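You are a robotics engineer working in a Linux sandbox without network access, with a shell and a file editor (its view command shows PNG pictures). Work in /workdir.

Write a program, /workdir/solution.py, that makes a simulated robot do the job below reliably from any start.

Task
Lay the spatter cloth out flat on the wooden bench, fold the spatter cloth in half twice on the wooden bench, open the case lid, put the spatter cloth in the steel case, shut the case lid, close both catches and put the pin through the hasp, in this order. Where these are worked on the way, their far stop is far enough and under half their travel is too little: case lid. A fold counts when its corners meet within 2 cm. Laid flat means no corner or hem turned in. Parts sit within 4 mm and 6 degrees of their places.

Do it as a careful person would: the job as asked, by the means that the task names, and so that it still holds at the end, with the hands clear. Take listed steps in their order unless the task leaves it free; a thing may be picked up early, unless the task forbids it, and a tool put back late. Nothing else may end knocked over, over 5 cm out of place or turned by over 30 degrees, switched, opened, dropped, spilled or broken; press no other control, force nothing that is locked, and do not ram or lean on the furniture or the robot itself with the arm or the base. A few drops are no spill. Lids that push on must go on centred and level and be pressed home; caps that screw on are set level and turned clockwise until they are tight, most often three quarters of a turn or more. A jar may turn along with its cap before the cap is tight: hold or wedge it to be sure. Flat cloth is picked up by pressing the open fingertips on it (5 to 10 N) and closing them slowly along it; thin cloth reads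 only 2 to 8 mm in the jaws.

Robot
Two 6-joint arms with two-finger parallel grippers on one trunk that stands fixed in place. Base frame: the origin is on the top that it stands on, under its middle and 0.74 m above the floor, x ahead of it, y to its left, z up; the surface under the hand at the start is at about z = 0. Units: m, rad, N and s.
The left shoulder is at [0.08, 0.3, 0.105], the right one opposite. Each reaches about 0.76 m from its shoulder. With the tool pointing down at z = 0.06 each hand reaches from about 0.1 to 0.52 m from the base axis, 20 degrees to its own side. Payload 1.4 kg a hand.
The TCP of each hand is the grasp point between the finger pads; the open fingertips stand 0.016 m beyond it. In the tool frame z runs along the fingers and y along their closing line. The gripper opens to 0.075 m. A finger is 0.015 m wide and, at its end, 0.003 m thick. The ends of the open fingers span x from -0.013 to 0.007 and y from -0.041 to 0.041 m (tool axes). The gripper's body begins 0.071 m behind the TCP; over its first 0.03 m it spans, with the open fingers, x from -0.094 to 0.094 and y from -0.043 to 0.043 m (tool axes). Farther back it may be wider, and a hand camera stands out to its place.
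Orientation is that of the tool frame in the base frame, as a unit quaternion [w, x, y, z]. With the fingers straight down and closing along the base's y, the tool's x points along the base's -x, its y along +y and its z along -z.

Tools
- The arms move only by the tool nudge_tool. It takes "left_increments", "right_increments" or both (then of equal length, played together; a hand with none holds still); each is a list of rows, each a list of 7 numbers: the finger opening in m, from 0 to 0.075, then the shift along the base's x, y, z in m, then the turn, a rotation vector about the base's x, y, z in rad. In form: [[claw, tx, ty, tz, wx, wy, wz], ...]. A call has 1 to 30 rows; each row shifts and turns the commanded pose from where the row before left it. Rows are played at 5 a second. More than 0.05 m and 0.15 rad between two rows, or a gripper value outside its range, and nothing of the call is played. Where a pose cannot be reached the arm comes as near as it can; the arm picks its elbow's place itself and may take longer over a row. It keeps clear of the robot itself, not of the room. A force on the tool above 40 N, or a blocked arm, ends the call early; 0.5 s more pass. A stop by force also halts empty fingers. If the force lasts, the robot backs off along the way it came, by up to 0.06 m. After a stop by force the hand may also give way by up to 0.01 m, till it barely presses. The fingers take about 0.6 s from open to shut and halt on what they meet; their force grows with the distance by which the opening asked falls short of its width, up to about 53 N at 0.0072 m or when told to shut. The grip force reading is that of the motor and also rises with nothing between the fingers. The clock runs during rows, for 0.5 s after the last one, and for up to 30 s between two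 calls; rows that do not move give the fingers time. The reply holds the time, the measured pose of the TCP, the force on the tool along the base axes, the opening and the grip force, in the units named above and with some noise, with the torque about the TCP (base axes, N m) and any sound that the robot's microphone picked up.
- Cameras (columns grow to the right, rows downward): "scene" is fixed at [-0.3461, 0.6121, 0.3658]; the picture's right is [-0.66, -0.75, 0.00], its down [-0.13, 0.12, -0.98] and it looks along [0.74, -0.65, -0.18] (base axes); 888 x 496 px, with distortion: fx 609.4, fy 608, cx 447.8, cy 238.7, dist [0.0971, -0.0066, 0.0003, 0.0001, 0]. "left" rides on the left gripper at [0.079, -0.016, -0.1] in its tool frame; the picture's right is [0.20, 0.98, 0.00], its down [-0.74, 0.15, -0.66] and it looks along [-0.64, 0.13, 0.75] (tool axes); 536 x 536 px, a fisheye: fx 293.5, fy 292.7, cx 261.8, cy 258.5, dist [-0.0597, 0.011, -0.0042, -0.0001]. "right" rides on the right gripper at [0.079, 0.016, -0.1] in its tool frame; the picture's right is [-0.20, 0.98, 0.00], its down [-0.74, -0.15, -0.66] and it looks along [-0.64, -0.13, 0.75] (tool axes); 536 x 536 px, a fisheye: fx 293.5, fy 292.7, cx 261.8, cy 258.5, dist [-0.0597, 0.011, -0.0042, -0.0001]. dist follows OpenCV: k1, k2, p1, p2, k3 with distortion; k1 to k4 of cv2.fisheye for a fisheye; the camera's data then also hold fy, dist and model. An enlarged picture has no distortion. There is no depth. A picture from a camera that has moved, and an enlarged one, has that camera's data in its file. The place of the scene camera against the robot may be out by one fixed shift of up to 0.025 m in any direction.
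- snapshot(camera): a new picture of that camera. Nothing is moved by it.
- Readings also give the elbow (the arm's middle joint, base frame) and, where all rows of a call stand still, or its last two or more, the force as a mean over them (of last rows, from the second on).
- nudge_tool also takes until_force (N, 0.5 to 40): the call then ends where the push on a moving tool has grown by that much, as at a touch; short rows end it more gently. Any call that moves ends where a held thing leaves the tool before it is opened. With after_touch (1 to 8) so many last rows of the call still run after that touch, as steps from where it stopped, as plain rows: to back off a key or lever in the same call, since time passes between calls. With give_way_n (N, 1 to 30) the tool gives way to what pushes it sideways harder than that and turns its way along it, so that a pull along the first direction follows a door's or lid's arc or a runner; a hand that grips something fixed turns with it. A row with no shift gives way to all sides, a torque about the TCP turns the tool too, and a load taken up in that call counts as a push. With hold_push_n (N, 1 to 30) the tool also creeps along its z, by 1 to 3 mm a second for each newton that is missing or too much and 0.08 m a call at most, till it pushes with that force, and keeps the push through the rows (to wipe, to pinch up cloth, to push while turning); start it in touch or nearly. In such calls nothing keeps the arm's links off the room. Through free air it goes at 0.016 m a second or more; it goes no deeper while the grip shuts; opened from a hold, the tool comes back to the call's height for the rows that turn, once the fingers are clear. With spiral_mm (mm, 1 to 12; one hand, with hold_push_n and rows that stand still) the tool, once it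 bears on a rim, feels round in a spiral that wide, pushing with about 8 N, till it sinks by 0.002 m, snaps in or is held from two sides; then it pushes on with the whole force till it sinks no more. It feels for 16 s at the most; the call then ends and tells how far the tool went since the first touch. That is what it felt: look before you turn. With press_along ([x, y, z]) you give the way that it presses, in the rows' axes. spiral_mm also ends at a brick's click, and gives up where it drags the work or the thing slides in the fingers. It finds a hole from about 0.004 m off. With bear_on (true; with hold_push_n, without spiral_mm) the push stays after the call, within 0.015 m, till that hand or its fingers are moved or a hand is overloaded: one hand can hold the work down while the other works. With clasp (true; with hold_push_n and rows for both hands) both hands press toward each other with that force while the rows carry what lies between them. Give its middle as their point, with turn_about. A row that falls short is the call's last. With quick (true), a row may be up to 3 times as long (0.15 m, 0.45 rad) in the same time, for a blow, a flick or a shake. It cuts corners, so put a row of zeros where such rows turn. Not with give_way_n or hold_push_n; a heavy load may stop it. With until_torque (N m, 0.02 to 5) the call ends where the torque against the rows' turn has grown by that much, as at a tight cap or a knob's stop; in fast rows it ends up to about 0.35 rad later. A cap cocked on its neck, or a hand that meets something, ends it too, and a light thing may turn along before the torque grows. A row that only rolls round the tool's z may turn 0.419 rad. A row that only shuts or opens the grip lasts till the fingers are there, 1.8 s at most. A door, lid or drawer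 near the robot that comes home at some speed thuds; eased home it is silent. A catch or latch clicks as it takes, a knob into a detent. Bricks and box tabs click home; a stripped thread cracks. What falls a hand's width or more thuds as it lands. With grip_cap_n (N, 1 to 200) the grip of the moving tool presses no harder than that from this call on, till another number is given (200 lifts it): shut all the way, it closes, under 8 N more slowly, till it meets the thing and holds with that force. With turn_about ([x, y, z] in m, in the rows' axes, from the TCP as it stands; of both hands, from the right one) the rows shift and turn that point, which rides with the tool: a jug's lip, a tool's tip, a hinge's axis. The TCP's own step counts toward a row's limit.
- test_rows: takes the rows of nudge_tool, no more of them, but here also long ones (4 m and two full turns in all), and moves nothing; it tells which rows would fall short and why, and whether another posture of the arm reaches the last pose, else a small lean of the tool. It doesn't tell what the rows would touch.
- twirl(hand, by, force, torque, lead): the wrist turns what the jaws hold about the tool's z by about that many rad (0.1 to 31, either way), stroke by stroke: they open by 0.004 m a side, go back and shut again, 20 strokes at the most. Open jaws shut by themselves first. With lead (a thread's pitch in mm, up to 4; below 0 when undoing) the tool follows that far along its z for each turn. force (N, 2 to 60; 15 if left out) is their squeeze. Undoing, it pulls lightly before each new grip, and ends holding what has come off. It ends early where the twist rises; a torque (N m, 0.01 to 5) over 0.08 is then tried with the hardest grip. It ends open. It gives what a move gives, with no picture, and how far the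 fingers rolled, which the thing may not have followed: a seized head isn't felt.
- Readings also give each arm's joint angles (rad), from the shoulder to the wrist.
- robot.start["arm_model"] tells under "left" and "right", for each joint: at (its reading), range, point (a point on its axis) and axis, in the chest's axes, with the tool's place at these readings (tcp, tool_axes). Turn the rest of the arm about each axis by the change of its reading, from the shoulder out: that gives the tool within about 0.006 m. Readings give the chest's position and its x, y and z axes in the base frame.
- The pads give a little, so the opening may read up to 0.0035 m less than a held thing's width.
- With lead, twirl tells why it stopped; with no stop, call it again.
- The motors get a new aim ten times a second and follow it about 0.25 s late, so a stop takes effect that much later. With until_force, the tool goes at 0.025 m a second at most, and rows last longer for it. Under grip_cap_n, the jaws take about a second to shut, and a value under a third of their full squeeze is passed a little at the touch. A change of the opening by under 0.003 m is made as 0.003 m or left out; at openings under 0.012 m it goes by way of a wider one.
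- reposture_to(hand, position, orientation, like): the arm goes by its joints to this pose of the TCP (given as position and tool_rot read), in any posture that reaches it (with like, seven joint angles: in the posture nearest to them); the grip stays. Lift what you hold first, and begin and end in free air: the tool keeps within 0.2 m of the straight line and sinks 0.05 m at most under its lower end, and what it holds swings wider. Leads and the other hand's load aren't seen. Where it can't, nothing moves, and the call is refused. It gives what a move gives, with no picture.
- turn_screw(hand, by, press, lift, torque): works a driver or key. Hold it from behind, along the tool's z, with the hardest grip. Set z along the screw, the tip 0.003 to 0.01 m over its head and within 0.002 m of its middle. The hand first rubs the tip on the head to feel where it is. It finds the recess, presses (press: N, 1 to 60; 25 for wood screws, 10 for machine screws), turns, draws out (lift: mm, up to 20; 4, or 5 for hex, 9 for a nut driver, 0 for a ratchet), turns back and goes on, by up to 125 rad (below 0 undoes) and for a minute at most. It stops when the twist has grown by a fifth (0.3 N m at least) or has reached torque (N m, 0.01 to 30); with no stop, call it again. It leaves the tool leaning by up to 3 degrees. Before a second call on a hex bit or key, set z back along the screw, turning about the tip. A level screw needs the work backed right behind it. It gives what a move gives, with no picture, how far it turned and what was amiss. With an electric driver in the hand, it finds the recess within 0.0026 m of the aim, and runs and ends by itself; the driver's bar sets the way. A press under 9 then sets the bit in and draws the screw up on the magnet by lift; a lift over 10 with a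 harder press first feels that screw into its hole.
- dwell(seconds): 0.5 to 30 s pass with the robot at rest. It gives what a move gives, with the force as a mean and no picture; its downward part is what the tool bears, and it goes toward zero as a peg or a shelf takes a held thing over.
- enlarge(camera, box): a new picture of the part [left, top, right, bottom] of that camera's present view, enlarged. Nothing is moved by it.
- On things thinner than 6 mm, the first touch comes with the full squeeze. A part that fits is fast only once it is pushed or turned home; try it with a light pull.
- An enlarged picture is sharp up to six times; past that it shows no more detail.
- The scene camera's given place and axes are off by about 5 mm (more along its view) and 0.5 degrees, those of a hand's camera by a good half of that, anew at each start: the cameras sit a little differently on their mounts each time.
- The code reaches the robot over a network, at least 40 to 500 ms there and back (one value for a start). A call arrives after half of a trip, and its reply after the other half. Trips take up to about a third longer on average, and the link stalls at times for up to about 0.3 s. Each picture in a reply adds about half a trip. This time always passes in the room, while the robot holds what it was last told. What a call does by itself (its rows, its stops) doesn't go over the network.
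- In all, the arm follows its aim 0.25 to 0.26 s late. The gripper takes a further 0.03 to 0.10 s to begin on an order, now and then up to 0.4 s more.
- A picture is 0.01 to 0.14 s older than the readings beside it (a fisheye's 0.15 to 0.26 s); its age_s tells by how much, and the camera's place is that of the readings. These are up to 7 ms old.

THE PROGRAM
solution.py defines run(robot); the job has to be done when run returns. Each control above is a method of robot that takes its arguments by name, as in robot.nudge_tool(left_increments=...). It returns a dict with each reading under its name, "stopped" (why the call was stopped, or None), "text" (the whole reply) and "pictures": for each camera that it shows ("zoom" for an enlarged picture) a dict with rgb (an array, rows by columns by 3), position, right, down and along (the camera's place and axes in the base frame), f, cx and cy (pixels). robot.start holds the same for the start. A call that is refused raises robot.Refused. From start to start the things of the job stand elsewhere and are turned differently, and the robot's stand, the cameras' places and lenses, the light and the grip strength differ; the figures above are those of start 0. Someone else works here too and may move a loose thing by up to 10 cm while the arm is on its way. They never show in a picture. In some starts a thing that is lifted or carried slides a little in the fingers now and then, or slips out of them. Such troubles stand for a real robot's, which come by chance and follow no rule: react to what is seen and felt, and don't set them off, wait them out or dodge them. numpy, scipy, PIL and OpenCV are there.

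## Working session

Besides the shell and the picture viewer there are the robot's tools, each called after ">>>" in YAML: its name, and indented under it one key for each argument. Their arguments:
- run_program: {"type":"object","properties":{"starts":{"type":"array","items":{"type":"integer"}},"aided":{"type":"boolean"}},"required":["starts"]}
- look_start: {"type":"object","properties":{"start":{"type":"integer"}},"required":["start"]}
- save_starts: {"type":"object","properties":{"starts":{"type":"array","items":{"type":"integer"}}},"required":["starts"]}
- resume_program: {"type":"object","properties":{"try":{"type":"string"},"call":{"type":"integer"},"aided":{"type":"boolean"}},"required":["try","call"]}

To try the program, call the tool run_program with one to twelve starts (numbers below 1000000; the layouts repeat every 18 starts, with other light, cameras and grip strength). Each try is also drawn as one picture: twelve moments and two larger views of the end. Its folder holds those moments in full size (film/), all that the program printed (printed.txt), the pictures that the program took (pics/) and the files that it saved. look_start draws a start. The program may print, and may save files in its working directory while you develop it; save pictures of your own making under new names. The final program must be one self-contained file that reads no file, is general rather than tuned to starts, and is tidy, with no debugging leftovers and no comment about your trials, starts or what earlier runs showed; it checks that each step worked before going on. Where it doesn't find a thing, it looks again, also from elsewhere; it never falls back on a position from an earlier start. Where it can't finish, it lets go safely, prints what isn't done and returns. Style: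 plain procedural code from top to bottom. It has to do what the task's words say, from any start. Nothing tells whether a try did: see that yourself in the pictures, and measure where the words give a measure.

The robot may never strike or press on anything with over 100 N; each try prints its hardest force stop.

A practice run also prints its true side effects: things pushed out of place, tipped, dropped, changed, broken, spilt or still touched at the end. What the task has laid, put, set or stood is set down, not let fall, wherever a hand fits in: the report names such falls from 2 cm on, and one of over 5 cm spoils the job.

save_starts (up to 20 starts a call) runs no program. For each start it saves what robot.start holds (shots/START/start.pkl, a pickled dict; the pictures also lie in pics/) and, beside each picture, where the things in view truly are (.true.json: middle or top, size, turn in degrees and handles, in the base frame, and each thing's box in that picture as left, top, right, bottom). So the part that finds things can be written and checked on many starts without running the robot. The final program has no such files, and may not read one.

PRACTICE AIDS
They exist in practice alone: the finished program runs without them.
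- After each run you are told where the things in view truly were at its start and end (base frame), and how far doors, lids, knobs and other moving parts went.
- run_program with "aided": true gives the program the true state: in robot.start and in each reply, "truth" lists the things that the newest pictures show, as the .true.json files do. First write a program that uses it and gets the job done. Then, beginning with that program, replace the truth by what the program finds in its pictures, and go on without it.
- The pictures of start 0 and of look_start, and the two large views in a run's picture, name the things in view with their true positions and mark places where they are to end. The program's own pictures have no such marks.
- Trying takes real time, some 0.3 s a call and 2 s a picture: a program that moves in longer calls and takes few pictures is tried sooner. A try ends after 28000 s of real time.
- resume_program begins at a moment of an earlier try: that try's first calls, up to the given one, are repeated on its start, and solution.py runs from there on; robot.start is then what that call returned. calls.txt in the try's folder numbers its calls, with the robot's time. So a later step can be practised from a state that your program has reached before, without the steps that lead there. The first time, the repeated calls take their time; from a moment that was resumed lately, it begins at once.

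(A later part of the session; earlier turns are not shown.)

```bash
cd /workdir; cat src/c_move.py
```

```text
# ---------------------------------------------------------------- keeping clear

def in_room(x, y, z=0.0):
    """A point given in the case's frame: x along the hinge, y from the catches to the hinge."""
    return np.stack(np.broadcast_arrays(x, y, z), -1) @ turn(2, S.case[2]).T + [S.case[0], S.case[1], 0]


def in_case(points):
    return (np.asarray(points, float) - [S.case[0], S.case[1], 0]) @ turn(2, S.case[2])


def body(hand, q, grip, errors=None):
    """Centres and radii of spheres that cover the arm. The fingers come first and the upper arm last."""
    errors = S.errors[hand] if errors is None else errors
    half = grip / 2
    finger = ((0.002, 0.002, 0.012, 0.004), (-0.002, 0.003, 0, 0.008), (-0.008, 0.004, -0.015, 0.012),
              (-0.012, 0.007, -0.035, 0.016), (-0.006, 0.012, -0.058, 0.015), (-0.04, 0.008, -0.052, 0.02),
              (-0.08, 0.012, -0.06, 0.014))
    gripper = [[x, side * (half + y), z, r] for x, y, z, r in finger for side in (1, -1)]
    gripper += [[x, y, -0.083, 0.017] for x in (-0.078, -0.044, -0.012) for y in (-0.03, 0.03)]
    gripper += [[-0.07, 0, -0.105, 0.03], [-0.044, 0, -0.115, 0.034], [-0.044, 0, -0.15, 0.034],
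                [0.03, -0.008 * SIDE[hand], -0.11, 0.01], [0.085, -0.016 * SIDE[hand], -0.104, 0.02]]
    parts = ([[0, 0, z, 0.038] for z in (0, 0.07, 0.14, 0.2)],
             [[0, 0, 0, 0.05]] + [[-0.06, 0, z, 0.035] for z in (0.05, 0.11, 0.17)],
             [[-0.07, 0, 0, 0.044], [-0.03, 0, -0.04, 0.035], [0, 0, -0.074, 0.045]], gripper)
    centres = [origin[..., None, :] + np.array(part)[:, :3] @ np.swapaxes(R, -1, -2)
               for (origin, R), part in zip(links(hand, q + errors[:6]), parts)]
    radii = np.concatenate([np.array(part)[:, 3] for part in parts[::-1]])
    return np.concatenate(centres[::-1], -2) + errors[6:9], radii


def box_distance(points, low, high):
    gap = np.maximum(np.array(low) - points, points - np.array(high))
    return size(np.maximum(gap, 0)) + np.minimum(gap.max(-1), 0)


def own_clearance(hand, q, grip, other):
    """How far the arm keeps from the robot itself, beyond the room that the robot insists on."""
    centres, radii = body(hand, q, grip, np.zeros(9))
    own = size(centres[..., :-4, None, :] - centres[..., None, -4:-1, :]).min(-1) - radii[-1] - 0.012
    own[..., -4:] = 1
    centres, radii = centres[..., :-4, :], radii[:-4]
    gaps = [own, size(centres[..., :2]) - np.where(centres[..., 2] < 0.12, 0.062, 0.04)]
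    gaps += [box_distance(centres, [0.025, y - 0.1, -1], [0.095, y + 0.1, 0.07]) - 0.017 for y in (-0.3, 0.3)]
    if other is not False:
        other = joints(OTHER[hand]) if other is True else other
        theirs, their_radii = body(OTHER[hand], other, S.grip[OTHER[hand]], np.zeros(9))
        squares = (centres ** 2).sum(-1)[..., None] + (theirs ** 2).sum(-1)[..., None, :]
        apart = np.sqrt(abs(squares - 2 * centres @ np.swapaxes(theirs, -1, -2)))
        gaps.append((apart - their_radii).min(-1) - 0.015)
    return (np.min(gaps, 0) - radii).min(-1)


def clearance(hand, q, grip=OPEN, floor=0.0, case=True, other=True):
    """The arm's least distance from the room. The bench counts as `floor` high, and not for the fingers at 0."""
    centres, radii = body(hand, q, grip)
    local, radii = in_case(centres[..., :-4, :]), radii[:-4]
    bench = local[..., 2] - floor
    if floor == 0:
        bench[..., :8] = 1
    boxes = [([-1, -2], [-0.025, S.side, 0.045]), ([-1, 0.2], [1, 2, 0.075])]  # the tray and the fixture
    if case:
        boxes += [([-0.14, -0.087], [-0.106, -0.063, 0.056]), ([-0.088, -0.172], [0.088, -0.106, 0.042]),
                  ([-0.088, -0.14], [0.088, -0.106, 0.06])]  # the ring and the catches
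    if case and S.lid_open:
        boxes += [([-0.112, -0.115], [0.112, -0.106, 0.05]), ([-0.112, 0.106], [0.112, 0.19, 0.05]), ([-0.112, 0.11], [0.112, 0.19, 0.29])]
        boxes += [([x - 0.003, -0.115], [x + 0.003, 0.115, 0.05]) for x in (-0.109, 0.109)]
    elif case:
        boxes += [([-0.112, -0.115], [0.112, 0.12, 0.056]), ([-0.052, -0.072], [0.052, -0.058, 0.088])]
    leaflet = 0.866 * (S.far - local[..., 0]) + 0.5 * local[..., 2]
    gaps = [bench, leaflet] + [box_distance(local, [*low, -1], high) for low, high in boxes]
    return np.nan_to_num(np.minimum((np.min(gaps, 0) - radii).min(-1), own_clearance(hand, q, grip, other)), nan=-1.0)


# ---------------------------------------------------------------- moving

def joints(hand):
    return read_joints(S.reply, hand)


def tip_pose(hand):
    p, R = true_tool(hand, joints(hand), S.errors[hand])
    return p + R @ TIP, R


def joints_at(hand, tip, R):
    return readings_for(hand, tip - R @ TIP, R)


def width(hand):
    return S.reply[hand + "_grip_width"]


def angle_between(A, B):
    return np.arccos(np.clip(((A * B).sum((-1, -2)) - 1) / 2, -1, 1))


def hand_axes(yaw, lean=0.0):
    """Fingers down and closing across the heading `yaw`, their tips leaning forward along it."""
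    return turn(2, yaw) @ turn(1, -np.asarray(lean)) @ DOWN


def play(rows, **options):
    """Send rows to the hands. Returns why they were stopped, if they were."""
    for first in range(0, max(map(len, rows.values())), 30):
        part = {hand: np.array(r[first:first + 30], float) for hand, r in rows.items()}
        S.reply = S.robot.nudge_tool(**{hand + "_increments": r.tolist() for hand, r in part.items()}, **options)
        S.grip.update({hand: r[-1, 0] for hand, r in part.items()})
        if S.reply["stopped"]:
            return S.reply["stopped"]
    return None


def follow(paths, step=0.035, grip=None, **options):
    """Run the hands together along finely spaced paths of joint readings, at most `step` a row."""
    poses = {hand: forward(hand, path) for hand, path in paths.items()}
    if any(np.isnan(p).any() for p, _ in poses.values()):
        raise Failed("a place is out of reach")
    effort = np.max([np.maximum(size(np.diff(p, axis=0)) / step, angle_between(R[1:], R[:-1]) / 0.135)
                     for p, R in poses.values()], 0)
    effort = np.r_[0, np.cumsum(effort + 1e-6)]
    marks = np.linspace(0, effort[-1], int(effort[-1]) + 2)
    rows = {}
    for hand, path in paths.items():
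        p, R = forward(hand, np.stack([np.interp(marks, effort, joint) for joint in np.transpose(path)], -1))
        turns = Rotation.from_matrix(R[1:] @ R[:-1].transpose(0, 2, 1)).as_rotvec()
        rows[hand] = np.c_[np.full(len(turns), S.grip[hand] if grip is None else grip), np.diff(p, axis=0), turns]
    return play(rows, **options)


def through(waypoints, pieces=12):
    """A finely spaced path through joint waypoints."""
    return np.concatenate([np.linspace(a, b, pieces, axis=-2) for a, b in zip(waypoints, waypoints[1:])], -2)


def line(hand, tip, R=None):
    """The joint path on which the fingertips go straight to a place."""
    start, R0 = tip_pose(hand)
    share = np.linspace(0, 1, 25)[:, None]
    turning = np.zeros(3) if R is None else Rotation.from_matrix(R @ R0.T).as_rotvec()
    return joints_at(hand, start + share * (tip - start), spin(share * turning) @ R0)


def go(hand, tip, R=None, **options):
    return follow({hand: line(hand, tip, R)}, **options)


def shift(hands, by, step=0.03, **options):
    """Move the hands by a vector without turning them."""
    count = int(size(np.array(by, float)) / step) + 1
    return play({hand: [[S.grip[hand], *np.divide(by, count), 0, 0, 0]] * count for hand in hands}, **options)


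def settle(aims, within=0.0012):
    """Take out what the soft joints leave between the fingertips and their aims."""
    for _ in range(4):
        misses = {hand: aim - tip_pose(hand)[0] for hand, aim in aims.items()}
        rows = {hand: [[S.grip[hand], *miss * min(1, 0.03 / size(miss)), 0, 0, 0]]
                for hand, miss in misses.items() if size(miss) > within}
        if not rows or play(rows):
            return


def fingers(hands, openings, **options):
    return play({hand: [[opening, 0, 0, 0, 0, 0, 0] for opening in openings] for hand in hands}, **options)


def travel(hand, goal, grip=None, floor=None):
    """Take the arm through free air to the joint readings `goal`, round what is in the way."""
    start, floor = joints(hand), S.pile if floor is None else floor
    spread = np.linspace(0, 0.7, 240)[:, None] * [1, 1, 1, 1, 0.5, 0.3]
    vias = np.clip((start + goal) / 2 + spread * S.random.normal(size=spread.shape), JOINT_LOW + 0.06, JOINT_HIGH - 0.06)
    paths = through([start + 0 * vias, vias, goal + 0 * vias], 9)
    tight = np.maximum(0.03 - clearance(hand, paths, floor=floor), 0) + 0.3 * np.maximum(0.05 - joint_room(paths), 0)
    via = vias[np.argmin(size(vias - start) + size(vias - goal) + 1000 * (tight ** 2).sum(1) + 10 * tight.sum(1))]
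    if follow({hand: through([start, via, goal], 20)}, step=0.045, grip=grip):
        raise Failed(f"the {hand} arm met something on its way")
    return size(forward(hand, joints(hand))[0] - forward(hand, goal)[0]) < 0.03


def park(hand):
    """Fold the arm back over its own base."""
    travel(hand, np.array([0.1 * SIDE[hand], -0.5, 1.95, 1.2, 0, 0]), grip=OPEN)


# ---------------------------------------------------------------- looking

def arms_in_sight(hand, q):
    """The spheres that can hide something from this hand's camera: its own arm above the wrist, and the other arm."""
    (own, own_radii), (theirs, their_radii) = body(hand, q, OPEN), body(OTHER[hand], joints(OTHER[hand]), OPEN)
    fixed = np.r_[theirs, [arm_base(h) - 0.05 * UP for h in SIDE]]
    fixed = np.broadcast_to(fixed, own.shape[:-2] + fixed.shape)
    return np.concatenate([own[..., -8:, :], fixed], -2), np.r_[own_radii[-8:], their_radii, 0.05, 0.05] + 0.008


def look(hand, box=None):
    """A picture from a hand's camera, with the camera's true place."""
    if box is None:
        view = S.robot.snapshot(camera=hand)["pictures"][hand]
    else:
        view = S.robot.enlarge(camera=hand, box=[int(b) for b in box])["pictures"]["zoom"]
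    view = dict(view, hand=hand, q=joints(hand), grip=width(hand), arms=arms_in_sight(hand, joints(hand)))
    view["eye"], view["axes"] = true_camera(hand, view["q"], S.errors[hand])
    keep_view(view)  # dev
    return view


def viewpoints(hand, target, near, far, count=6000, slants=(0, 1)):
    """Reachable joint readings from which the camera sees the target above the fingers."""
    slant, bearing, roll, distance = S.random.uniform([slants[0], 0, 0, near], [slants[1], 7, 7, far], (count, 4)).T
    camera = turn(2, bearing) @ turn(1, np.pi - slant) @ turn(2, roll)
    eye = target - camera[..., 2] * distance[:, None]
    eye0, axes0 = true_camera(hand, joints(hand), S.errors[hand])
    p0, R0 = true_tool(hand, joints(hand), S.errors[hand])
    R = camera @ turn(0, -0.48) @ axes0.T @ R0
    q = readings_for(hand, eye + R @ (R0.T @ (p0 - eye0)), R)
    good = joint_room(q) > 0.1
    good[good] = clearance(hand, q[good], floor=S.pile) > 0.025
    return q[good]


def behind_arms(eye, directions, centres, radii):
    centres = centres - eye[..., None, :]
    grazing = np.sqrt(np.maximum((centres ** 2).sum(-1) - radii ** 2, 0))
    return (directions @ np.swapaxes(centres, -1, -2) > grazing[..., None, :]).any(-1)


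def shows(hand, q, spots):
    """Which spots the camera has in clear sight at joint readings q, and the way from it to each."""
    eye, axes = true_camera(hand, q, S.errors[hand])
    lens = S.robot.start["pictures"][hand]
    ways = spots - eye[..., None, :]
    u, v = np.moveaxis(to_pixels(lens, ways @ axes) - [lens["cx"], lens["cy"]], -1, 0)
    clear = (np.hypot(u, v) < 245) & (v < 0.6 * np.maximum(0, abs(u) - 100) - 55)
    return clear & ~behind_arms(eye, unit(ways), *arms_in_sight(hand, q)), ways


def look_over(hand, spots, views=(), distance=0.35, from_side=False):
    """Take the picture that adds most to what the views so far show of these spots."""
    spots = np.reshape(spots, (-1, 3))
    q = viewpoints(hand, spots.mean(0), 0.6 * distance, 1.5 * distance, 8000, (1.2, 1.7) if from_side else (0, 1))
    if len(q) == 0:
        raise Failed("there is no view of a place")
    clear, ways = shows(hand, q, spots)
    worth = clear * abs(from_side - unit(ways)[..., 2] ** 2) * np.minimum(distance / size(ways), 1)
    for view in views:
        seen, old_ways = shows(view["hand"], view["q"], spots)
        worth *= np.where(seen, 0.4 * np.minimum(size(unit(ways) - unit(old_ways)) / 0.45, 1), 1)
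    travel(hand, q[np.argmax(worth.sum(1) / (1 + 0.04 * size(q - joints(hand))))], grip=OPEN)
    return look(hand)


def square(middle, side, count=5):
    """A level grid of spots about a point."""
    steps = np.linspace(-side / 2, side / 2, count)
    return middle + np.array([[x, y, 0] for x in steps for y in steps])


def rough_case(view):
    """The place (x, y, yaw) of the shut case, if this view shows most of it."""
    mask = case_mask(view)
    if mask is None:
        return None
    points = on_plane(view, outline(mask), CASE_TOP)[:, :2]
    middle, sides, angle = cv2.minAreaRect(points.astype(np.float32) * 1000)
    if min(sides) < 150 or max(sides) > 330:
        return None
    yaws = np.radians(angle) + np.arange(4) * np.pi / 2
    lid = np.stack(np.meshgrid(np.linspace(-0.05, 0.05, 20), np.linspace(-0.09, -0.04, 20), [0.075]), -1)[:, :, 0]
    dark = view["rgb"][..., 1] < 0.6 * np.median(view["rgb"][mask][:, 1])
    handle = [sample(view, dark, lid @ turn(2, yaw).T + np.r_[middle, 0] / 1000).mean() + np.cos(yaw) for yaw in yaws]
    return np.r_[np.array(middle) / 1000, (yaws[np.argmax(handle)] + np.pi) % (2 * np.pi) - np.pi]


def find_case():
    """Find the case, and from views all round it what the readings of each arm are out by."""
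    rest = {hand: joints(hand) for hand in SIDE}
    for hand in SIDE:
        shift([hand], [-0.08, 0, 0.02])
        park(hand)
    for hand, y in (("left", 0.1), ("right", -0.1), ("left", 0.3), ("right", -0.3)):
        case = rough_case(look_over(hand, square([0.35, y, 0], 0.3)))
        if case is not None:
            break
        park(hand)
    else:
        raise Failed("the case was not found")
    S.case, views = case, []
    for _ in range(2):
        for hand in ("left", "right"):
            park(OTHER[hand])
            q = viewpoints(hand, in_room(0, 0, CASE_TOP), 0.2, 0.45, 12000)
            chosen = [q[0]]
            while len(chosen) < 10:
                chosen.append(q[np.argmax(size((q[:, None] - chosen) * [2, 1.5, 1.5, 1.5, 1, 0.7]).min(1))])
            while chosen:
                travel(hand, chosen.pop(np.argmin(size(chosen - joints(hand)))))
                views.append(look(hand))
        S.case, S.errors, left_over = fit_errors(views, S.case, rest)
        note("case", S.case, "left over", np.percentile(left_over, [50, 80, 100]) * 293, len(left_over))  # dev
        if np.percentile(left_over, 80) < 0.008:
            return
    raise Failed("the views of the case do not agree")


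def begin(robot):
    S.robot, S.reply = robot, robot.start
    S.grip = {hand: OPEN for hand in SIDE}
    S.errors = {hand: 0 * ERROR_SPREAD for hand in SIDE}
    S.random = np.random.default_rng(0)
    S.case, S.lid_open = np.array([0.36, 0.1, 0.0]), False
    S.far, S.side, S.pile, S.held = 0.12, -0.505, 0.09, {}
```

```bash
cd /workdir; cat src/e_see.py src/g_fold.py
```

```text
# ---------------------------------------------------------------- seeing the cloth

CLOTH = 0.30  # its side
CELL = 0.001
MAP_X, MAP_Y = np.arange(-0.40, 0.25, CELL), np.arange(-0.70, 0.0, CELL)  # in the case's frame


def tints(view):
    """How much redder than green, and how much greener than blue, each pixel is; and the same for the wood."""
    rgb = np.log(cv2.GaussianBlur(view["rgb"].astype(np.float32), (0, 0), 0.8) + 3)
    red, yellow = rgb[..., 0] - rgb[..., 1], rgb[..., 1] - rgb[..., 2]
    wood = (red > 0.08) & (red < 0.33) & (yellow > 0.2) & (yellow < 0.55)
    usual = (np.median(red[wood]), np.median(yellow[wood])) if wood.sum() > 3000 else (0.2, 0.35)
    return red - usual[0], yellow - usual[1]


def orangeness(view):
    """About 1 on the cloth and 0 on the wood."""
    red, yellow = tints(view)
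    return np.where(red > yellow + 0.4, 0, (red - 0.4 * yellow) / 0.21)


def unhidden(view):
    """The pixels that are inside the lens's circle and not behind the fingers or an arm."""
    mask = np.zeros(view["rgb"].shape[:2], np.uint8)
    cv2.circle(mask, (int(view["cx"]), int(view["cy"])), 272, 1, -1)
    mask[:3] = mask[:, :3] = mask[:, -3:] = mask[355:] = 0
    p, R = true_tool(view["hand"], view["q"], S.errors[view["hand"]])
    finger = np.array([[0.009, -0.002, 0.019], [0.009, 0.006, 0.019], [0.009, 0.03, -0.054], [0.009, 0.03, -0.07],
                       [-0.05, -0.002, -0.06], [-0.013, -0.002, 0.016]]) + [0, view["grip"] / 2, 0]
    for side in (1, -1):
        cv2.fillPoly(mask, [project(view, p + (finger * [1, side, 1]) @ R.T).round().astype(np.int32)], 0)
    small = rays(view, np.mgrid[0:mask.shape[0]:4, 0:mask.shape[1]:4][::-1].transpose(1, 2, 0) + 1.5)
    hidden = behind_arms(view["eye"], small.reshape(-1, 3), *view["arms"]).reshape(small.shape[:2])
    return mask * ~cv2.resize(hidden.astype(np.uint8), mask.shape[::-1], interpolation=cv2.INTER_NEAREST).astype(bool)


def map_points(z=0.001):
    return in_room(MAP_X[:, None], MAP_Y, z)


def from_map(pixels, z=0.001):
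    return in_room(MAP_X[0] + CELL * pixels[..., 1], MAP_Y[0] + CELL * pixels[..., 0], z)


def cloth_map(views, z=0.001):
    """The bench cells that the cloth covers in every view that shows them."""
    points = map_points(z)
    seen = [sample(view, unhidden(view), points) > 0.99 for view in views]
    orange = np.min([np.where(s, sample(view, orangeness(view), points), 9) for view, s in zip(views, seen)], 0)
    seen = np.any(seen, 0)
    mask = cv2.morphologyEx((seen & (orange > 0.5)).astype(np.uint8), cv2.MORPH_CLOSE, np.ones((5, 5)))
    parts = blobs(mask, 3000)
    return cv2.drawContours(0 * mask, [outline(parts[0])], -1, 1, -1) if parts else None


def corners_of(mask):
    """The sharp, square corners of an outline, each with its two straight edges and how far these run."""
    line = from_map(outline(mask).astype(float))
    run = np.r_[0, np.cumsum(size(np.diff(line[::5], axis=0)))]
    line = np.stack([np.interp(np.arange(0, run[-1], CELL), np.interp(np.arange(len(line)) / 5, np.arange(len(run)), run), c)
                     for c in line.T], -1)
    ahead, behind = unit(np.roll(line, -18, 0) - line), unit(np.roll(line, 18, 0) - line)
    sharp = np.where(np.cross(ahead, behind)[:, 2] > 0, (ahead * behind).sum(1), -1)
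    found = []
    for k in np.nonzero((sharp > -0.55) & (sharp >= np.max([np.roll(sharp, s) for s in range(-14, 15)], 0)))[0]:
        edges = []
        for way in (1, -1):
            side = line[(k + way * np.arange(4, 330)) % len(line)]
            for count in (22, 30, 45, 70, 100, 130, 160, 190, 210, 230, 250, 270, 290):
                middle = side[:count].mean(0)
                along = np.linalg.svd(side[:count] - middle, full_matrices=False)[2][0]
                bow = size(np.cross(side[:count] - middle, along)).max()
                if count > 22 and bow > 0.0015 + 0.015 * count * CELL:
                    break
                if count <= 45:
                    edge = dict(middle=middle, along=along * np.sign(along @ (middle - line[k])), bow=bow)
                edge["run"] = (count + 4) * CELL
            edges.append(edge)
        a, b = edges
        skew = np.arcsin(np.clip(a["along"] @ b["along"], -1, 1))
        if abs(skew) < 0.6:
            gone = np.linalg.lstsq(np.c_[a["along"], -b["along"]], b["middle"] - a["middle"], rcond=None)[0][0]
            point = a["middle"] + gone * a["along"]
            doubt = abs(skew) / 0.2 + size(line - point).min() / 0.004 + (a["bow"] + b["bow"]) / 0.004
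            found.append(dict(point=point, edges=edges, inward=unit(a["along"] + b["along"]), doubt=doubt))
    return found


def roughness(view, points):
    """How strongly the cloth's shading breaks at a grid of points 1 mm apart: hems and creases stand out."""
    shade = np.log(sample(view, view["rgb"].sum(-1, dtype=np.float32), points) + 10)
    return abs(cv2.GaussianBlur(shade, (0, 0), 1.2) - cv2.GaussianBlur(shade, (0, 0), 3))


def corners_in(view):
    """The corners that one view shows clear of anything that hides the cloth, with how rough each is."""
    mask, found = cloth_map([view]), []
    for corner in [] if mask is None else corners_of(mask):
        a, b = (edge["along"] for edge in corner["edges"])
        steps = np.arange(-0.006, 0.06, CELL)
        patch = corner["point"] + steps[:, None, None] * a + steps[:, None] * b
        seen = sample(view, unhidden(view), patch) > 0.99
        if seen[:25, :25].all():
            inner = roughness(view, patch[10:, 10:])[3:-10, 3:-10][seen[13:-10, 13:-10]]
            found.append(dict(corner, rough=np.percentile(inner, 97)))
    return found


def sure_corners(views):
    """The corners on which views from different sides agree, and which so lie on the bench; the surest first."""
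    sightings = sorted((c for view in views for c in corners_in(view)), key=lambda c: c["doubt"])
    sure = []
    while sightings:
        first = sightings[0]
        alike = [size(c["point"] - first["point"]) < 0.01 and c["inward"] @ first["inward"] > 0.9 for c in sightings]
        group = [c for c, same in zip(sightings, alike) if same]
        sightings = [c for c, same in zip(sightings, alike) if not same]
        if len(group) > 1:
            points, rough = np.array([c["point"] for c in group]), min(c["rough"] for c in group)
            doubt = np.mean([c["doubt"] for c in group]) + size(points.std(0)) / 0.003 + min(rough / 0.06, 1.5)
            sure.append(dict(first, point=points.mean(0), rough=rough, doubt=doubt))
    return sorted(sure, key=lambda c: c["doubt"])


def survey(middle):
    """Views of the cloth, sought first about `middle`, that show all its rim twice; and its outline."""
    views, spots = [], square(middle, 0.36)
    for _ in range(5):
        views.append(look_over("right", spots, views))
        mask = cloth_map(views)
        if mask is None:
            spots = square(middle, 0.5, 7)
            continue
        rim = outline(cv2.dilate(mask, np.ones((15, 15))))
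        spots = from_map(rim[::len(rim) // 36])
        if (np.sum([shows("right", view["q"], spots)[0] for view in views], 0) >= 2).all():
            break
    if mask is None:
        raise Failed("the cloth was not found")
    return views, mask


def rim_of(mask):
    return from_map(outline(mask).astype(float))


def middle_of(mask):
    return from_map(np.argwhere(mask).mean(0)[::-1], 0)


def corner_near(view, point, inward, reach=0.03):
    """The square corner that a view shows about a point, as (place, inward), or None."""
    steps, fits = np.arange(-reach, reach + 0.02, CELL), []
    orange, clear = np.clip(orangeness(view), 0, 1), unhidden(view)
    for angle in np.arange(-0.3, 0.31, 0.05):
        a, b = level(heading(inward) + angle - np.pi / 4), level(heading(inward) + angle + np.pi / 4)
        patch = point + steps[:, None, None] * a + steps[:, None] * b
        seen = (sample(view, clear, patch) > 0.99) & (size(patch - point - 0.01 * inward) < reach + 0.008)
        votes = (2 * sample(view, orange, patch) - 1) * seen
        within = votes[::-1, ::-1].cumsum(0).cumsum(1)[::-1, ::-1]
        i, j = np.unravel_index(np.argmax(within), within.shape)
        wrong = np.maximum(votes, 0).sum() - within[i, j]
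        edges = min(seen[max(i - 3, 0), j:j + 25].sum(), seen[i:i + 25, max(j - 3, 0)].sum())
        if min(i, j) > 2 and edges > 8 and within[i, j] > 120 and wrong < 0.15 * within[i, j]:
            fits.append((wrong, patch[i, j] - CELL / 2 * (a + b), unit(a + b)))
    note("corner_near", *((min(f[0] for f in fits), min(fits, key=lambda fit: fit[0])[1] - point) if fits else ()))  # dev
    return min(fits, key=lambda fit: fit[0])[1:] if fits else None


def turn_between(before, after):
    """By how much an outline has turned counterclockwise since an earlier one."""
    angles, reaches = np.radians(np.arange(0, 360, 5)), []
    for mask in (before, after):
        rim = rim_of(mask) - middle_of(mask)
        reaches.append([(size(rim) * (abs(wrap(heading(rim) - angle)) < 0.07)).max() for angle in angles])
    steps = np.arange(-4, 28)
    return angles[1] * steps[np.argmax([np.corrcoef(np.roll(reaches[0], k), reaches[1])[0, 1] for k in steps])]


# ---------------------------------------------------------------- folding

def fold_over(hands, start, way, breadth):
    """Hang the cloth by its held hem, lay its lower half from `start` along `way`, and bring the hem back on its end."""
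    corners = {end: start + side * breadth / 2 * np.cross(UP, way) for end, side in SIDE.items()}
    span = min(size(between_hands()), breadth - 2 * INSET) - 0.002 if len(hands) > 1 else 0

    def places():
        along = unit(corners["right"] - corners["left"])
        return {hand: (corners["left"] + corners["right"]) * [0.5, 0.5, 0] - SIDE[hand] * span / 2 * along for hand in hands}

    if hang(places()):
        draw(places(), way, [(-0.008, HANG + 0.015)])
        draw(places(), way, [(0.007, HANG - 0.014), (0.045, 0.235), (0.12, 0.18), (0.18, 0.115)])
        scene(); corners_again(corners, hands)  # dev
        draw(places(), way, [(0.148, 0.116), (0.1, 0.106), (0.06, 0.075)])
        seen = corners_again(corners, hands)
        note("bottom", *(x for e in seen for x in (e, in_case(seen[e]), truth_of(seen[e]), seen[e] - corners[e])))  # dev
        moved = np.mean([seen[end] - corners[end] for end in seen] or [np.zeros(3)], 0)
        corners = {end: seen.get(end, corners[end] + moved) for end in SIDE}
        turn_held(hands, heading(into_cloth(corners)) - heading(way))
        draw(places(), into_cloth(corners), [(0.045, 0.052), (TUCK + 0.006, RELEASE + 0.003)], step=0.012)
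        for hand in hands: look(hand)  # dev
    let_go(hands)


def bundle(mask):
    """The least rectangle round an outline: its corners from the near left one counterclockwise, and its sides."""
    box = from_map(cv2.boxPoints(cv2.minAreaRect(outline(mask))))
    box = box[np.argsort((heading(box - box.mean(0)) - S.case[2] - np.pi / 2) % (2 * np.pi))]
    return box, size(box[[1, 3]] - box[0])


def fold_once(sheet):
    corners = {"left": sheet[0], "right": sheet[1]}
    short = near_edge("right") - in_case(sheet[1])[0]
    if short > 0.008:
        push_back({"right": sheet[1]}, short + 0.012)
        views, mask = survey(sheet.mean(0))
        state("pushed")  # dev
        corners = {hand: end["point"] for hand, end in near_ends(sure_corners(views), mask).items()}
    if not take_hem(corners, list(SIDE), S.case[2]):
        return False
    fold_over(list(SIDE), in_room(out_from_robot(0.27), LANE), away(), CLOTH)
    return True


def stow(length):
    """Carry the held packet over the open case and lay it on the floor, from the hinge toward the catches."""
    way, drop = level(S.case[2] - np.pi / 2), length - TUCK
    far = in_room(0, length / 2, 0.004)
    carry({"right": [tip_pose("right")[0] * [1, 1, 0] + (drop + 0.1) * UP]})
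    scene()  # dev
    draw({"right": far}, way, [(0.1, drop + 0.1), (0.01, drop + 0.06), (0, drop + 0.012)])
    scene(); look("right")  # dev
    draw({"right": far}, way, [(0.008, drop - 0.012), (0.05, drop - 0.035), (drop - 0.03, 0.055), (drop - 0.006, RELEASE + 0.003)], step=0.012)
    look("right")  # dev
    let_go(["right"])
```

```bash
cd /workdir; cat src/f_flat.py
```

```text
# ---------------------------------------------------------------- sliding the cloth on the bench

LANE = -0.333  # the middle line of the free bench, in the case's frame


def out_from_robot(x):
    """The case frame's x for a place so far ahead of the robot."""
    return x - S.case[0]


def away():
    return level(S.case[2])


def plan_stroke(hand, start, end, shun=(0, 0, 0), other=False):
    """How the shut fingertips best slide from start to end, the hand leaning away from the direction `shun`.

    Returns the cost, the joint readings above the start, and those along the way."""
    share = np.array([0, 0, 0.33, 0.67, 1, 1])
    points = start + share[:, None] * (end - start) + np.array([HOVER, 0, 0, 0, 0, HOVER])[:, None] * UP
    best = np.zeros(5)
    for spread in (1, 0.4, 0.15):
        tries = best + np.linspace(0, spread, 150)[:, None] ** 0.5 * S.random.normal(size=(150, 5)) * [0.5, 0.3, 0.35, 0.2, 1.2]
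        lean, swing = (tries[:, [k]] + tries[:, [k + 1]] * (share - 0.5) for k in (0, 2))
        R = hand_axes(heading(points - arm_base(hand)), lean) @ turn(0, swing) @ turn(2, tries[:, 4:])
        q = joints_at(hand, points, R)
        cost = 2 + 2 * R[..., 2, 2] - 0.7 * R[..., 2] @ shun + 0.25 * (R[..., 0] @ unit(end - start)) ** 2
        cost = cost.mean(1) + strain(hand, q, 0, other=other).max(1) + 0.01 * tries[:, 4] ** 2
        best, path = tries[np.argmin(cost)], q[np.argmin(cost)]
    return SimpleNamespace(hand=hand, cost=cost.min(), above=path[0], whole=path, path=path[1:-1], start=start, end=end)


def set_on(stroke, push, from_outside=0.0):
    """Press the shut fingertips on the start of a stroke, coming in low from `from_outside` ahead of it."""
    hand, ahead = stroke.hand, from_outside * unit(stroke.end - stroke.start)
    R = true_tool(hand, stroke.above, S.errors[hand])[1]
    hover(hand, stroke.start + ahead, R, 0)
    if from_outside:
        go(hand, stroke.start + ahead + 0.014 * UP)
        settle({hand: stroke.start + ahead + 0.012 * UP}, 0.003)
    bear_down({hand: stroke.start}, push)


def slide(strokes, push):
    return follow({s.hand: through(s.path, 6) for s in strokes}, 0.012, hold_push_n=push, press_along=[0, 0, -1])


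def lift_off(hands):
    ease(hands, 0.03)
    shift(hands, 0.04 * UP)


def drag(moves, from_outside=0.0):
    """Press the cloth and slide it with the hands that can. moves: for each hand, start, end and the way to lean from."""
    strokes, other = {}, False
    for hand in ("left", "right", "left") if len(moves) > 1 else moves:
        strokes[hand] = plan_stroke(hand, *moves[hand], other=other)
        other = strokes[hand].whole
    note("drag", *(x for s in strokes.values() for x in (s.hand, s.cost, in_case(s.start), in_case(s.end))))  # dev
    if max(stroke.cost for stroke in strokes.values()) < 3:
        if "left" not in moves:
            park("left")
        for hand in sorted(moves, reverse=True):
            set_on(strokes[hand], 6, from_outside)
            look(hand)  # dev
        slide(strokes.values(), 6)
        lift_off(list(moves))
    elif len(moves) > 1:
        for hand, move in moves.items():
            park(OTHER[hand])
            drag({hand: move}, from_outside)


def turn_cloth(middle, to, angle, push=5):
    """Press the open fingertips on the middle of the cloth, and turn it as they slide it to another place."""
    share = np.linspace(0, 1, 25)
    points = middle + share[:, None] * (to - middle)
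    R = hand_axes(heading(middle - arm_base("right")) + np.linspace(-0.8, 0.8, 9)[:, None] + (share - 0.5) * angle)
    paths = joints_at("right", points, R)
    costs = strain("right", paths, OPEN).max(1) + 0.01 * abs(paths[..., 5]).max(1)
    note("turn", angle, costs.min())  # dev
    if not costs.min() < 3:
        return drag({"right": (middle, to)})
    hover("right", middle + 0.02 * UP, R[np.argmin(costs), 0], OPEN)
    bear_down({"right": middle + 0.003 * UP}, push)
    follow({"right": paths[np.argmin(costs)]}, 0.012, hold_push_n=push, press_along=[0, 0, -1])
    lift_off(["right"])


# ---------------------------------------------------------------- taking a hem and laying it down

INSET = 0.018  # from a corner to the grip, along the hem
BITE, GAP = 0.038, 0.012  # from the hem to the finger on the cloth, and to the finger on the bench
TUCK = 0.027  # how much of the cloth a pinch takes into the jaws
HANG = CLOTH - TUCK
SCOOP = 0


def into_cloth(corners):
    """The way into the cloth from the hem between a left and a right corner."""
    return np.cross(UP, unit(corners["right"] - corners["left"]))


def grips_on(corners, hands, depth):
    """The places so deep in the cloth at which these hands hold the hem between two corners."""
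    along, way = unit(corners["right"] - corners["left"]), into_cloth(corners)
    if len(hands) == 1:
        return {hands[0]: (corners["left"] + corners["right"]) * [0.5, 0.5, 0] + depth * way}
    return {hand: corners[hand] * [1, 1, 0] + SIDE[hand] * INSET * along + depth * way for hand in hands}


def corners_again(corners, hands):
    """Look at two corners from just above them. Returns the places of those that are still about there."""
    views, seen = {hand: look(hand) for hand in hands}, {}
    for end, corner in corners.items():
        found = corner_near(views.get(end, views[hands[0]]), corner, level(heading(into_cloth(corners)) - SIDE[end] * np.pi / 4))
        if found is not None:
            seen[end] = found[0]
    return seen


def near_edge(hand):
    """The case frame's x from which on a hand can pinch a corner at its side of the lane."""
    for x in out_from_robot(np.arange(0.15, 0.26, 0.01)):
        point = in_room(x + (BITE - GAP) / 2, LANE + SIDE[hand] * (CLOTH / 2 - INSET))
        if stance(hand, point, S.case[2], BITE + GAP, other=False)[1] < 0.15:
            break
    return x


def push_back(corners, by):
    """Slide corners away from the robot, pressing behind the part that is to be pinched."""
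    starts = {hand: corner * [1, 1, 0] + 0.062 * away() + 0.03 * SIDE[hand] * np.cross(away(), UP) for hand, corner in corners.items()}
    drag({hand: (start, start + by * away()) for hand, start in starts.items()})


def take_hem(corners, hands, to_heading, tilt=0.0, sure=True):
    """Pinch the hem between two corners, ready to carry it with the cloth toward a heading. True if it is held."""
    depth, way = (BITE - GAP) / 2, into_cloth(corners)
    points = grips_on(corners, hands, depth)
    axes, cost = stances(points, heading(way), BITE + GAP, tilt)
    note("take_hem", cost, size(corners["right"] - corners["left"]), [np.arccos(-R[2, 2]) for R in axes.values()])  # dev
    if cost > 4:
        return False
    for hand in sorted(hands, reverse=True):
        hover(hand, points[hand], axes[hand], BITE + GAP)
    seen = corners_again(corners, hands)
    if sure and not seen:
        return False
    corners = {**corners, **seen}
    if not pinch(grips_on(corners, hands, depth), SCOOP * way):
        let_go(hands)
        return False
    turn_held(hands, to_heading - heading(into_cloth(corners)))
    return True


def hang(places):
    """Lift the held hem to these places. True if it is still held."""
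    places = {hand: place + (HANG + 0.03) * UP for hand, place in places.items()}
    carry({hand: [(tip_pose(hand)[0] + place) / 2 + 0.04 * UP, place] for hand, place in places.items()}, step=0.025)
    scene()  # dev
    return all(map(holds, places))


def draw(places, way, path, **options):
    """Take the hands through steps (ahead, height) from their places on the bench, and settle them at the last."""
    routes = {hand: [place + ahead * way + z * UP for ahead, z in path] for hand, place in places.items()}
    carry(routes, **options)
    settle({hand: route[-1] for hand, route in routes.items()}, 0.002)


def lay_sheet(far):
    """Hang the cloth by its held hem and lay it toward the robot, its far hem at the case frame's x = `far`."""
    if hang(abreast(far, LANE, 0, min(size(between_hands()), 0.26) - 0.01)):
        places = abreast(far, LANE, 0, stretch(0.26) - 0.005)
        draw(places, -away(), [(-0.02, HANG + 0.01)])
        draw(places, -away(), [(-0.01, HANG - 0.016), (0.03, HANG - 0.04), (0.13, HANG - 0.11), (0.21, 0.072), (HANG, RELEASE)])
        look("left"); look("right")  # dev
    let_go(SIDE)


def lay_away():
    """Hang the cloth by its held hem and lay it down away from the robot, so that its other hem lies nearest."""
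    start = out_from_robot(0.27)
    if hang(abreast(start, LANE, 0, min(size(between_hands()), 0.26) - 0.01)):
        places = abreast(start, LANE, 0, stretch(0.26) - 0.005)
        draw(places, away(), [(-0.008, HANG + 0.015)])
        draw(places, away(), [(0.007, HANG - 0.014), (0.045, 0.235), (0.12, 0.18), (0.17, 0.115), (0.13, 0.07), (0.09, 0.03)])
    let_go(SIDE)


# ---------------------------------------------------------------- laying the cloth flat

def near_ends(corners, mask):
    """The cloth's near left and near right corner; where none is seen, the rim's outermost point there."""
    rim, options = rim_of(mask), {}
    for hand, side in SIDE.items():
        inward = level(S.case[2] - side * np.pi / 4)
        outermost = dict(point=rim[np.argmin(rim @ inward)], inward=inward, doubt=4.5, rough=1, seen=False)
        options[hand] = [dict(end, cost=end["doubt"] + (end["point"] - outermost["point"]) @ inward / 0.03 - 2 * end["inward"] @ inward)
                         for end in [outermost] + [dict(corner, seen=True) for corner in corners] if end["inward"] @ inward > 0.35]
    pairs = [(left, right) for left in options["left"] for right in options["right"]]
    return dict(zip(SIDE, min(pairs, key=lambda pair: pair[0]["cost"] + pair[1]["cost"] + 9 * (
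        pair[0]["inward"] @ pair[1]["inward"] < -0.7) + 20 * (size(pair[0]["point"] - pair[1]["point"]) < 0.09))))


def hems_between(corners, mask):
    """How doubtful it is that a whole hem lies straight between two corners, and these; the surest first."""
    hems, rim = [], rim_of(mask)
    for pair in itertools.permutations(corners, 2):
        ends = {hand: corner["point"] for hand, corner in zip(SIDE, pair)}
        way = into_cloth(ends)
        askew = [wrap(heading(corner["inward"]) - heading(way) + side * np.pi / 4) for corner, side in zip(pair, (1, -1))]
        short, bulge = CLOTH - size(ends["right"] - ends["left"]), -((rim - ends["left"]) @ way).min()
        hems.append((pair[0]["doubt"] + pair[1]["doubt"] + abs(np.array(askew)).sum() / 0.3 + max(short / 0.03, -short / 0.008)
                     + bulge / 0.015, ends))
    return sorted(hems, key=lambda hem: hem[0])


def pull_out(ends, near):
    """Draw the two near corners toward the robot and apart."""
    moves = {}
    for hand, end in ends.items():
        start = end["point"] * [1, 1, 0] + (0.014 if end["seen"] and end["rough"] > 0.05 else 0.021) * end["inward"]
        x = in_case(start)[0]
        x = min(x, np.clip(x - 0.035, near[hand], near["right"] + 0.035))
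        moves[hand] = start, in_room(x, LANE + SIDE[hand] * 0.131), end["inward"]
    drag(moves, 0.03)


def flat_corners(mask):
    """The four corners, from the near left one counterclockwise, if the outline is that of the whole cloth."""
    middle = middle_of(mask)
    corners = [corner["point"] for corner in corners_of(mask) if corner["doubt"] < 2.5]
    corners = np.array(sorted(corners, key=lambda corner: (heading(corner - middle) - S.case[2] - np.pi / 2) % (2 * np.pi)))
    sides = size(corners - np.roll(corners, 1, 0)) if len(corners) == 4 else np.zeros(1)
    note("flat?", mask.sum() * CELL ** 2 / CLOTH ** 2, [c["doubt"] for c in corners_of(mask)], sides)  # dev
    return corners if abs(sides - CLOTH).max() < 0.016 and mask.sum() * CELL ** 2 > 0.97 * CLOTH ** 2 else None


def lay_flat():
    """Turn two corners toward the robot, draw them out, hang the cloth by them and lay it down, till it lies flat."""
    near, heap = near_edge(), in_room(out_from_robot(0.315), LANE)
    far = min(S.far - 0.015, near + CLOTH, out_from_robot(0.45 + 0.2 * max(S.case[1] - 0.095, 0)))
    to_turn, before, pulls, misses, laid = None, None, 0, 0, False
    for _ in range(16):
        park("left")
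        views, mask = survey(in_room(far - CLOTH / 2, LANE))
        state("flat")  # dev
        sheet, corners = flat_corners(mask), sure_corners(views)
        if sheet is not None:
            return sheet
        ends = near_ends(corners, mask)
        points = {hand: end["point"] for hand, end in ends.items()}
        span = size(points["left"] - points["right"])
        note("ends", span, *(x for e in ends.values() for x in (truth_of(e["point"]), e["doubt"], e["rough"])))  # dev
        if before is not None:
            to_turn, before = to_turn - turn_between(before, mask), None
        elif to_turn is None:
            spread = mask.sum() * CELL ** 2 > 0.45 * CLOTH ** 2
            aim = S.case[2] + np.pi / 4 - (heading(corners[0]["inward"]) if corners else 0)
            to_turn = 0 if spread else 1.7 + wrap(aim - 1.7, np.pi / 2)
        if to_turn > 0.6:
            turn_cloth(middle_of(mask), heap, min(1.15 * to_turn, 2.3))
            before = mask
        elif laid:
            push_back(points, 0.07)
            laid = False
        elif pulls < 2 and (span < 0.27 or max(end["rough"] for end in ends.values()) > 0.07):
            pull_out(ends, near)
            pulls += 1
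        elif in_case(points["right"])[0] < near - 0.012 and not misses:
            push_back({"right": points["right"]}, near + 0.01 - in_case(points["right"])[0])
            misses += 1
        elif take_hem(points, list(SIDE), S.case[2], (0, 0.05, -0.03)[misses % 3], False):
            lay_sheet(far)
            to_turn, pulls, misses, laid = None, 0, 0, True
        else:
            misses += 1
            pulls -= misses % 2 == 0
    raise Failed("the cloth does not lie flat")
```

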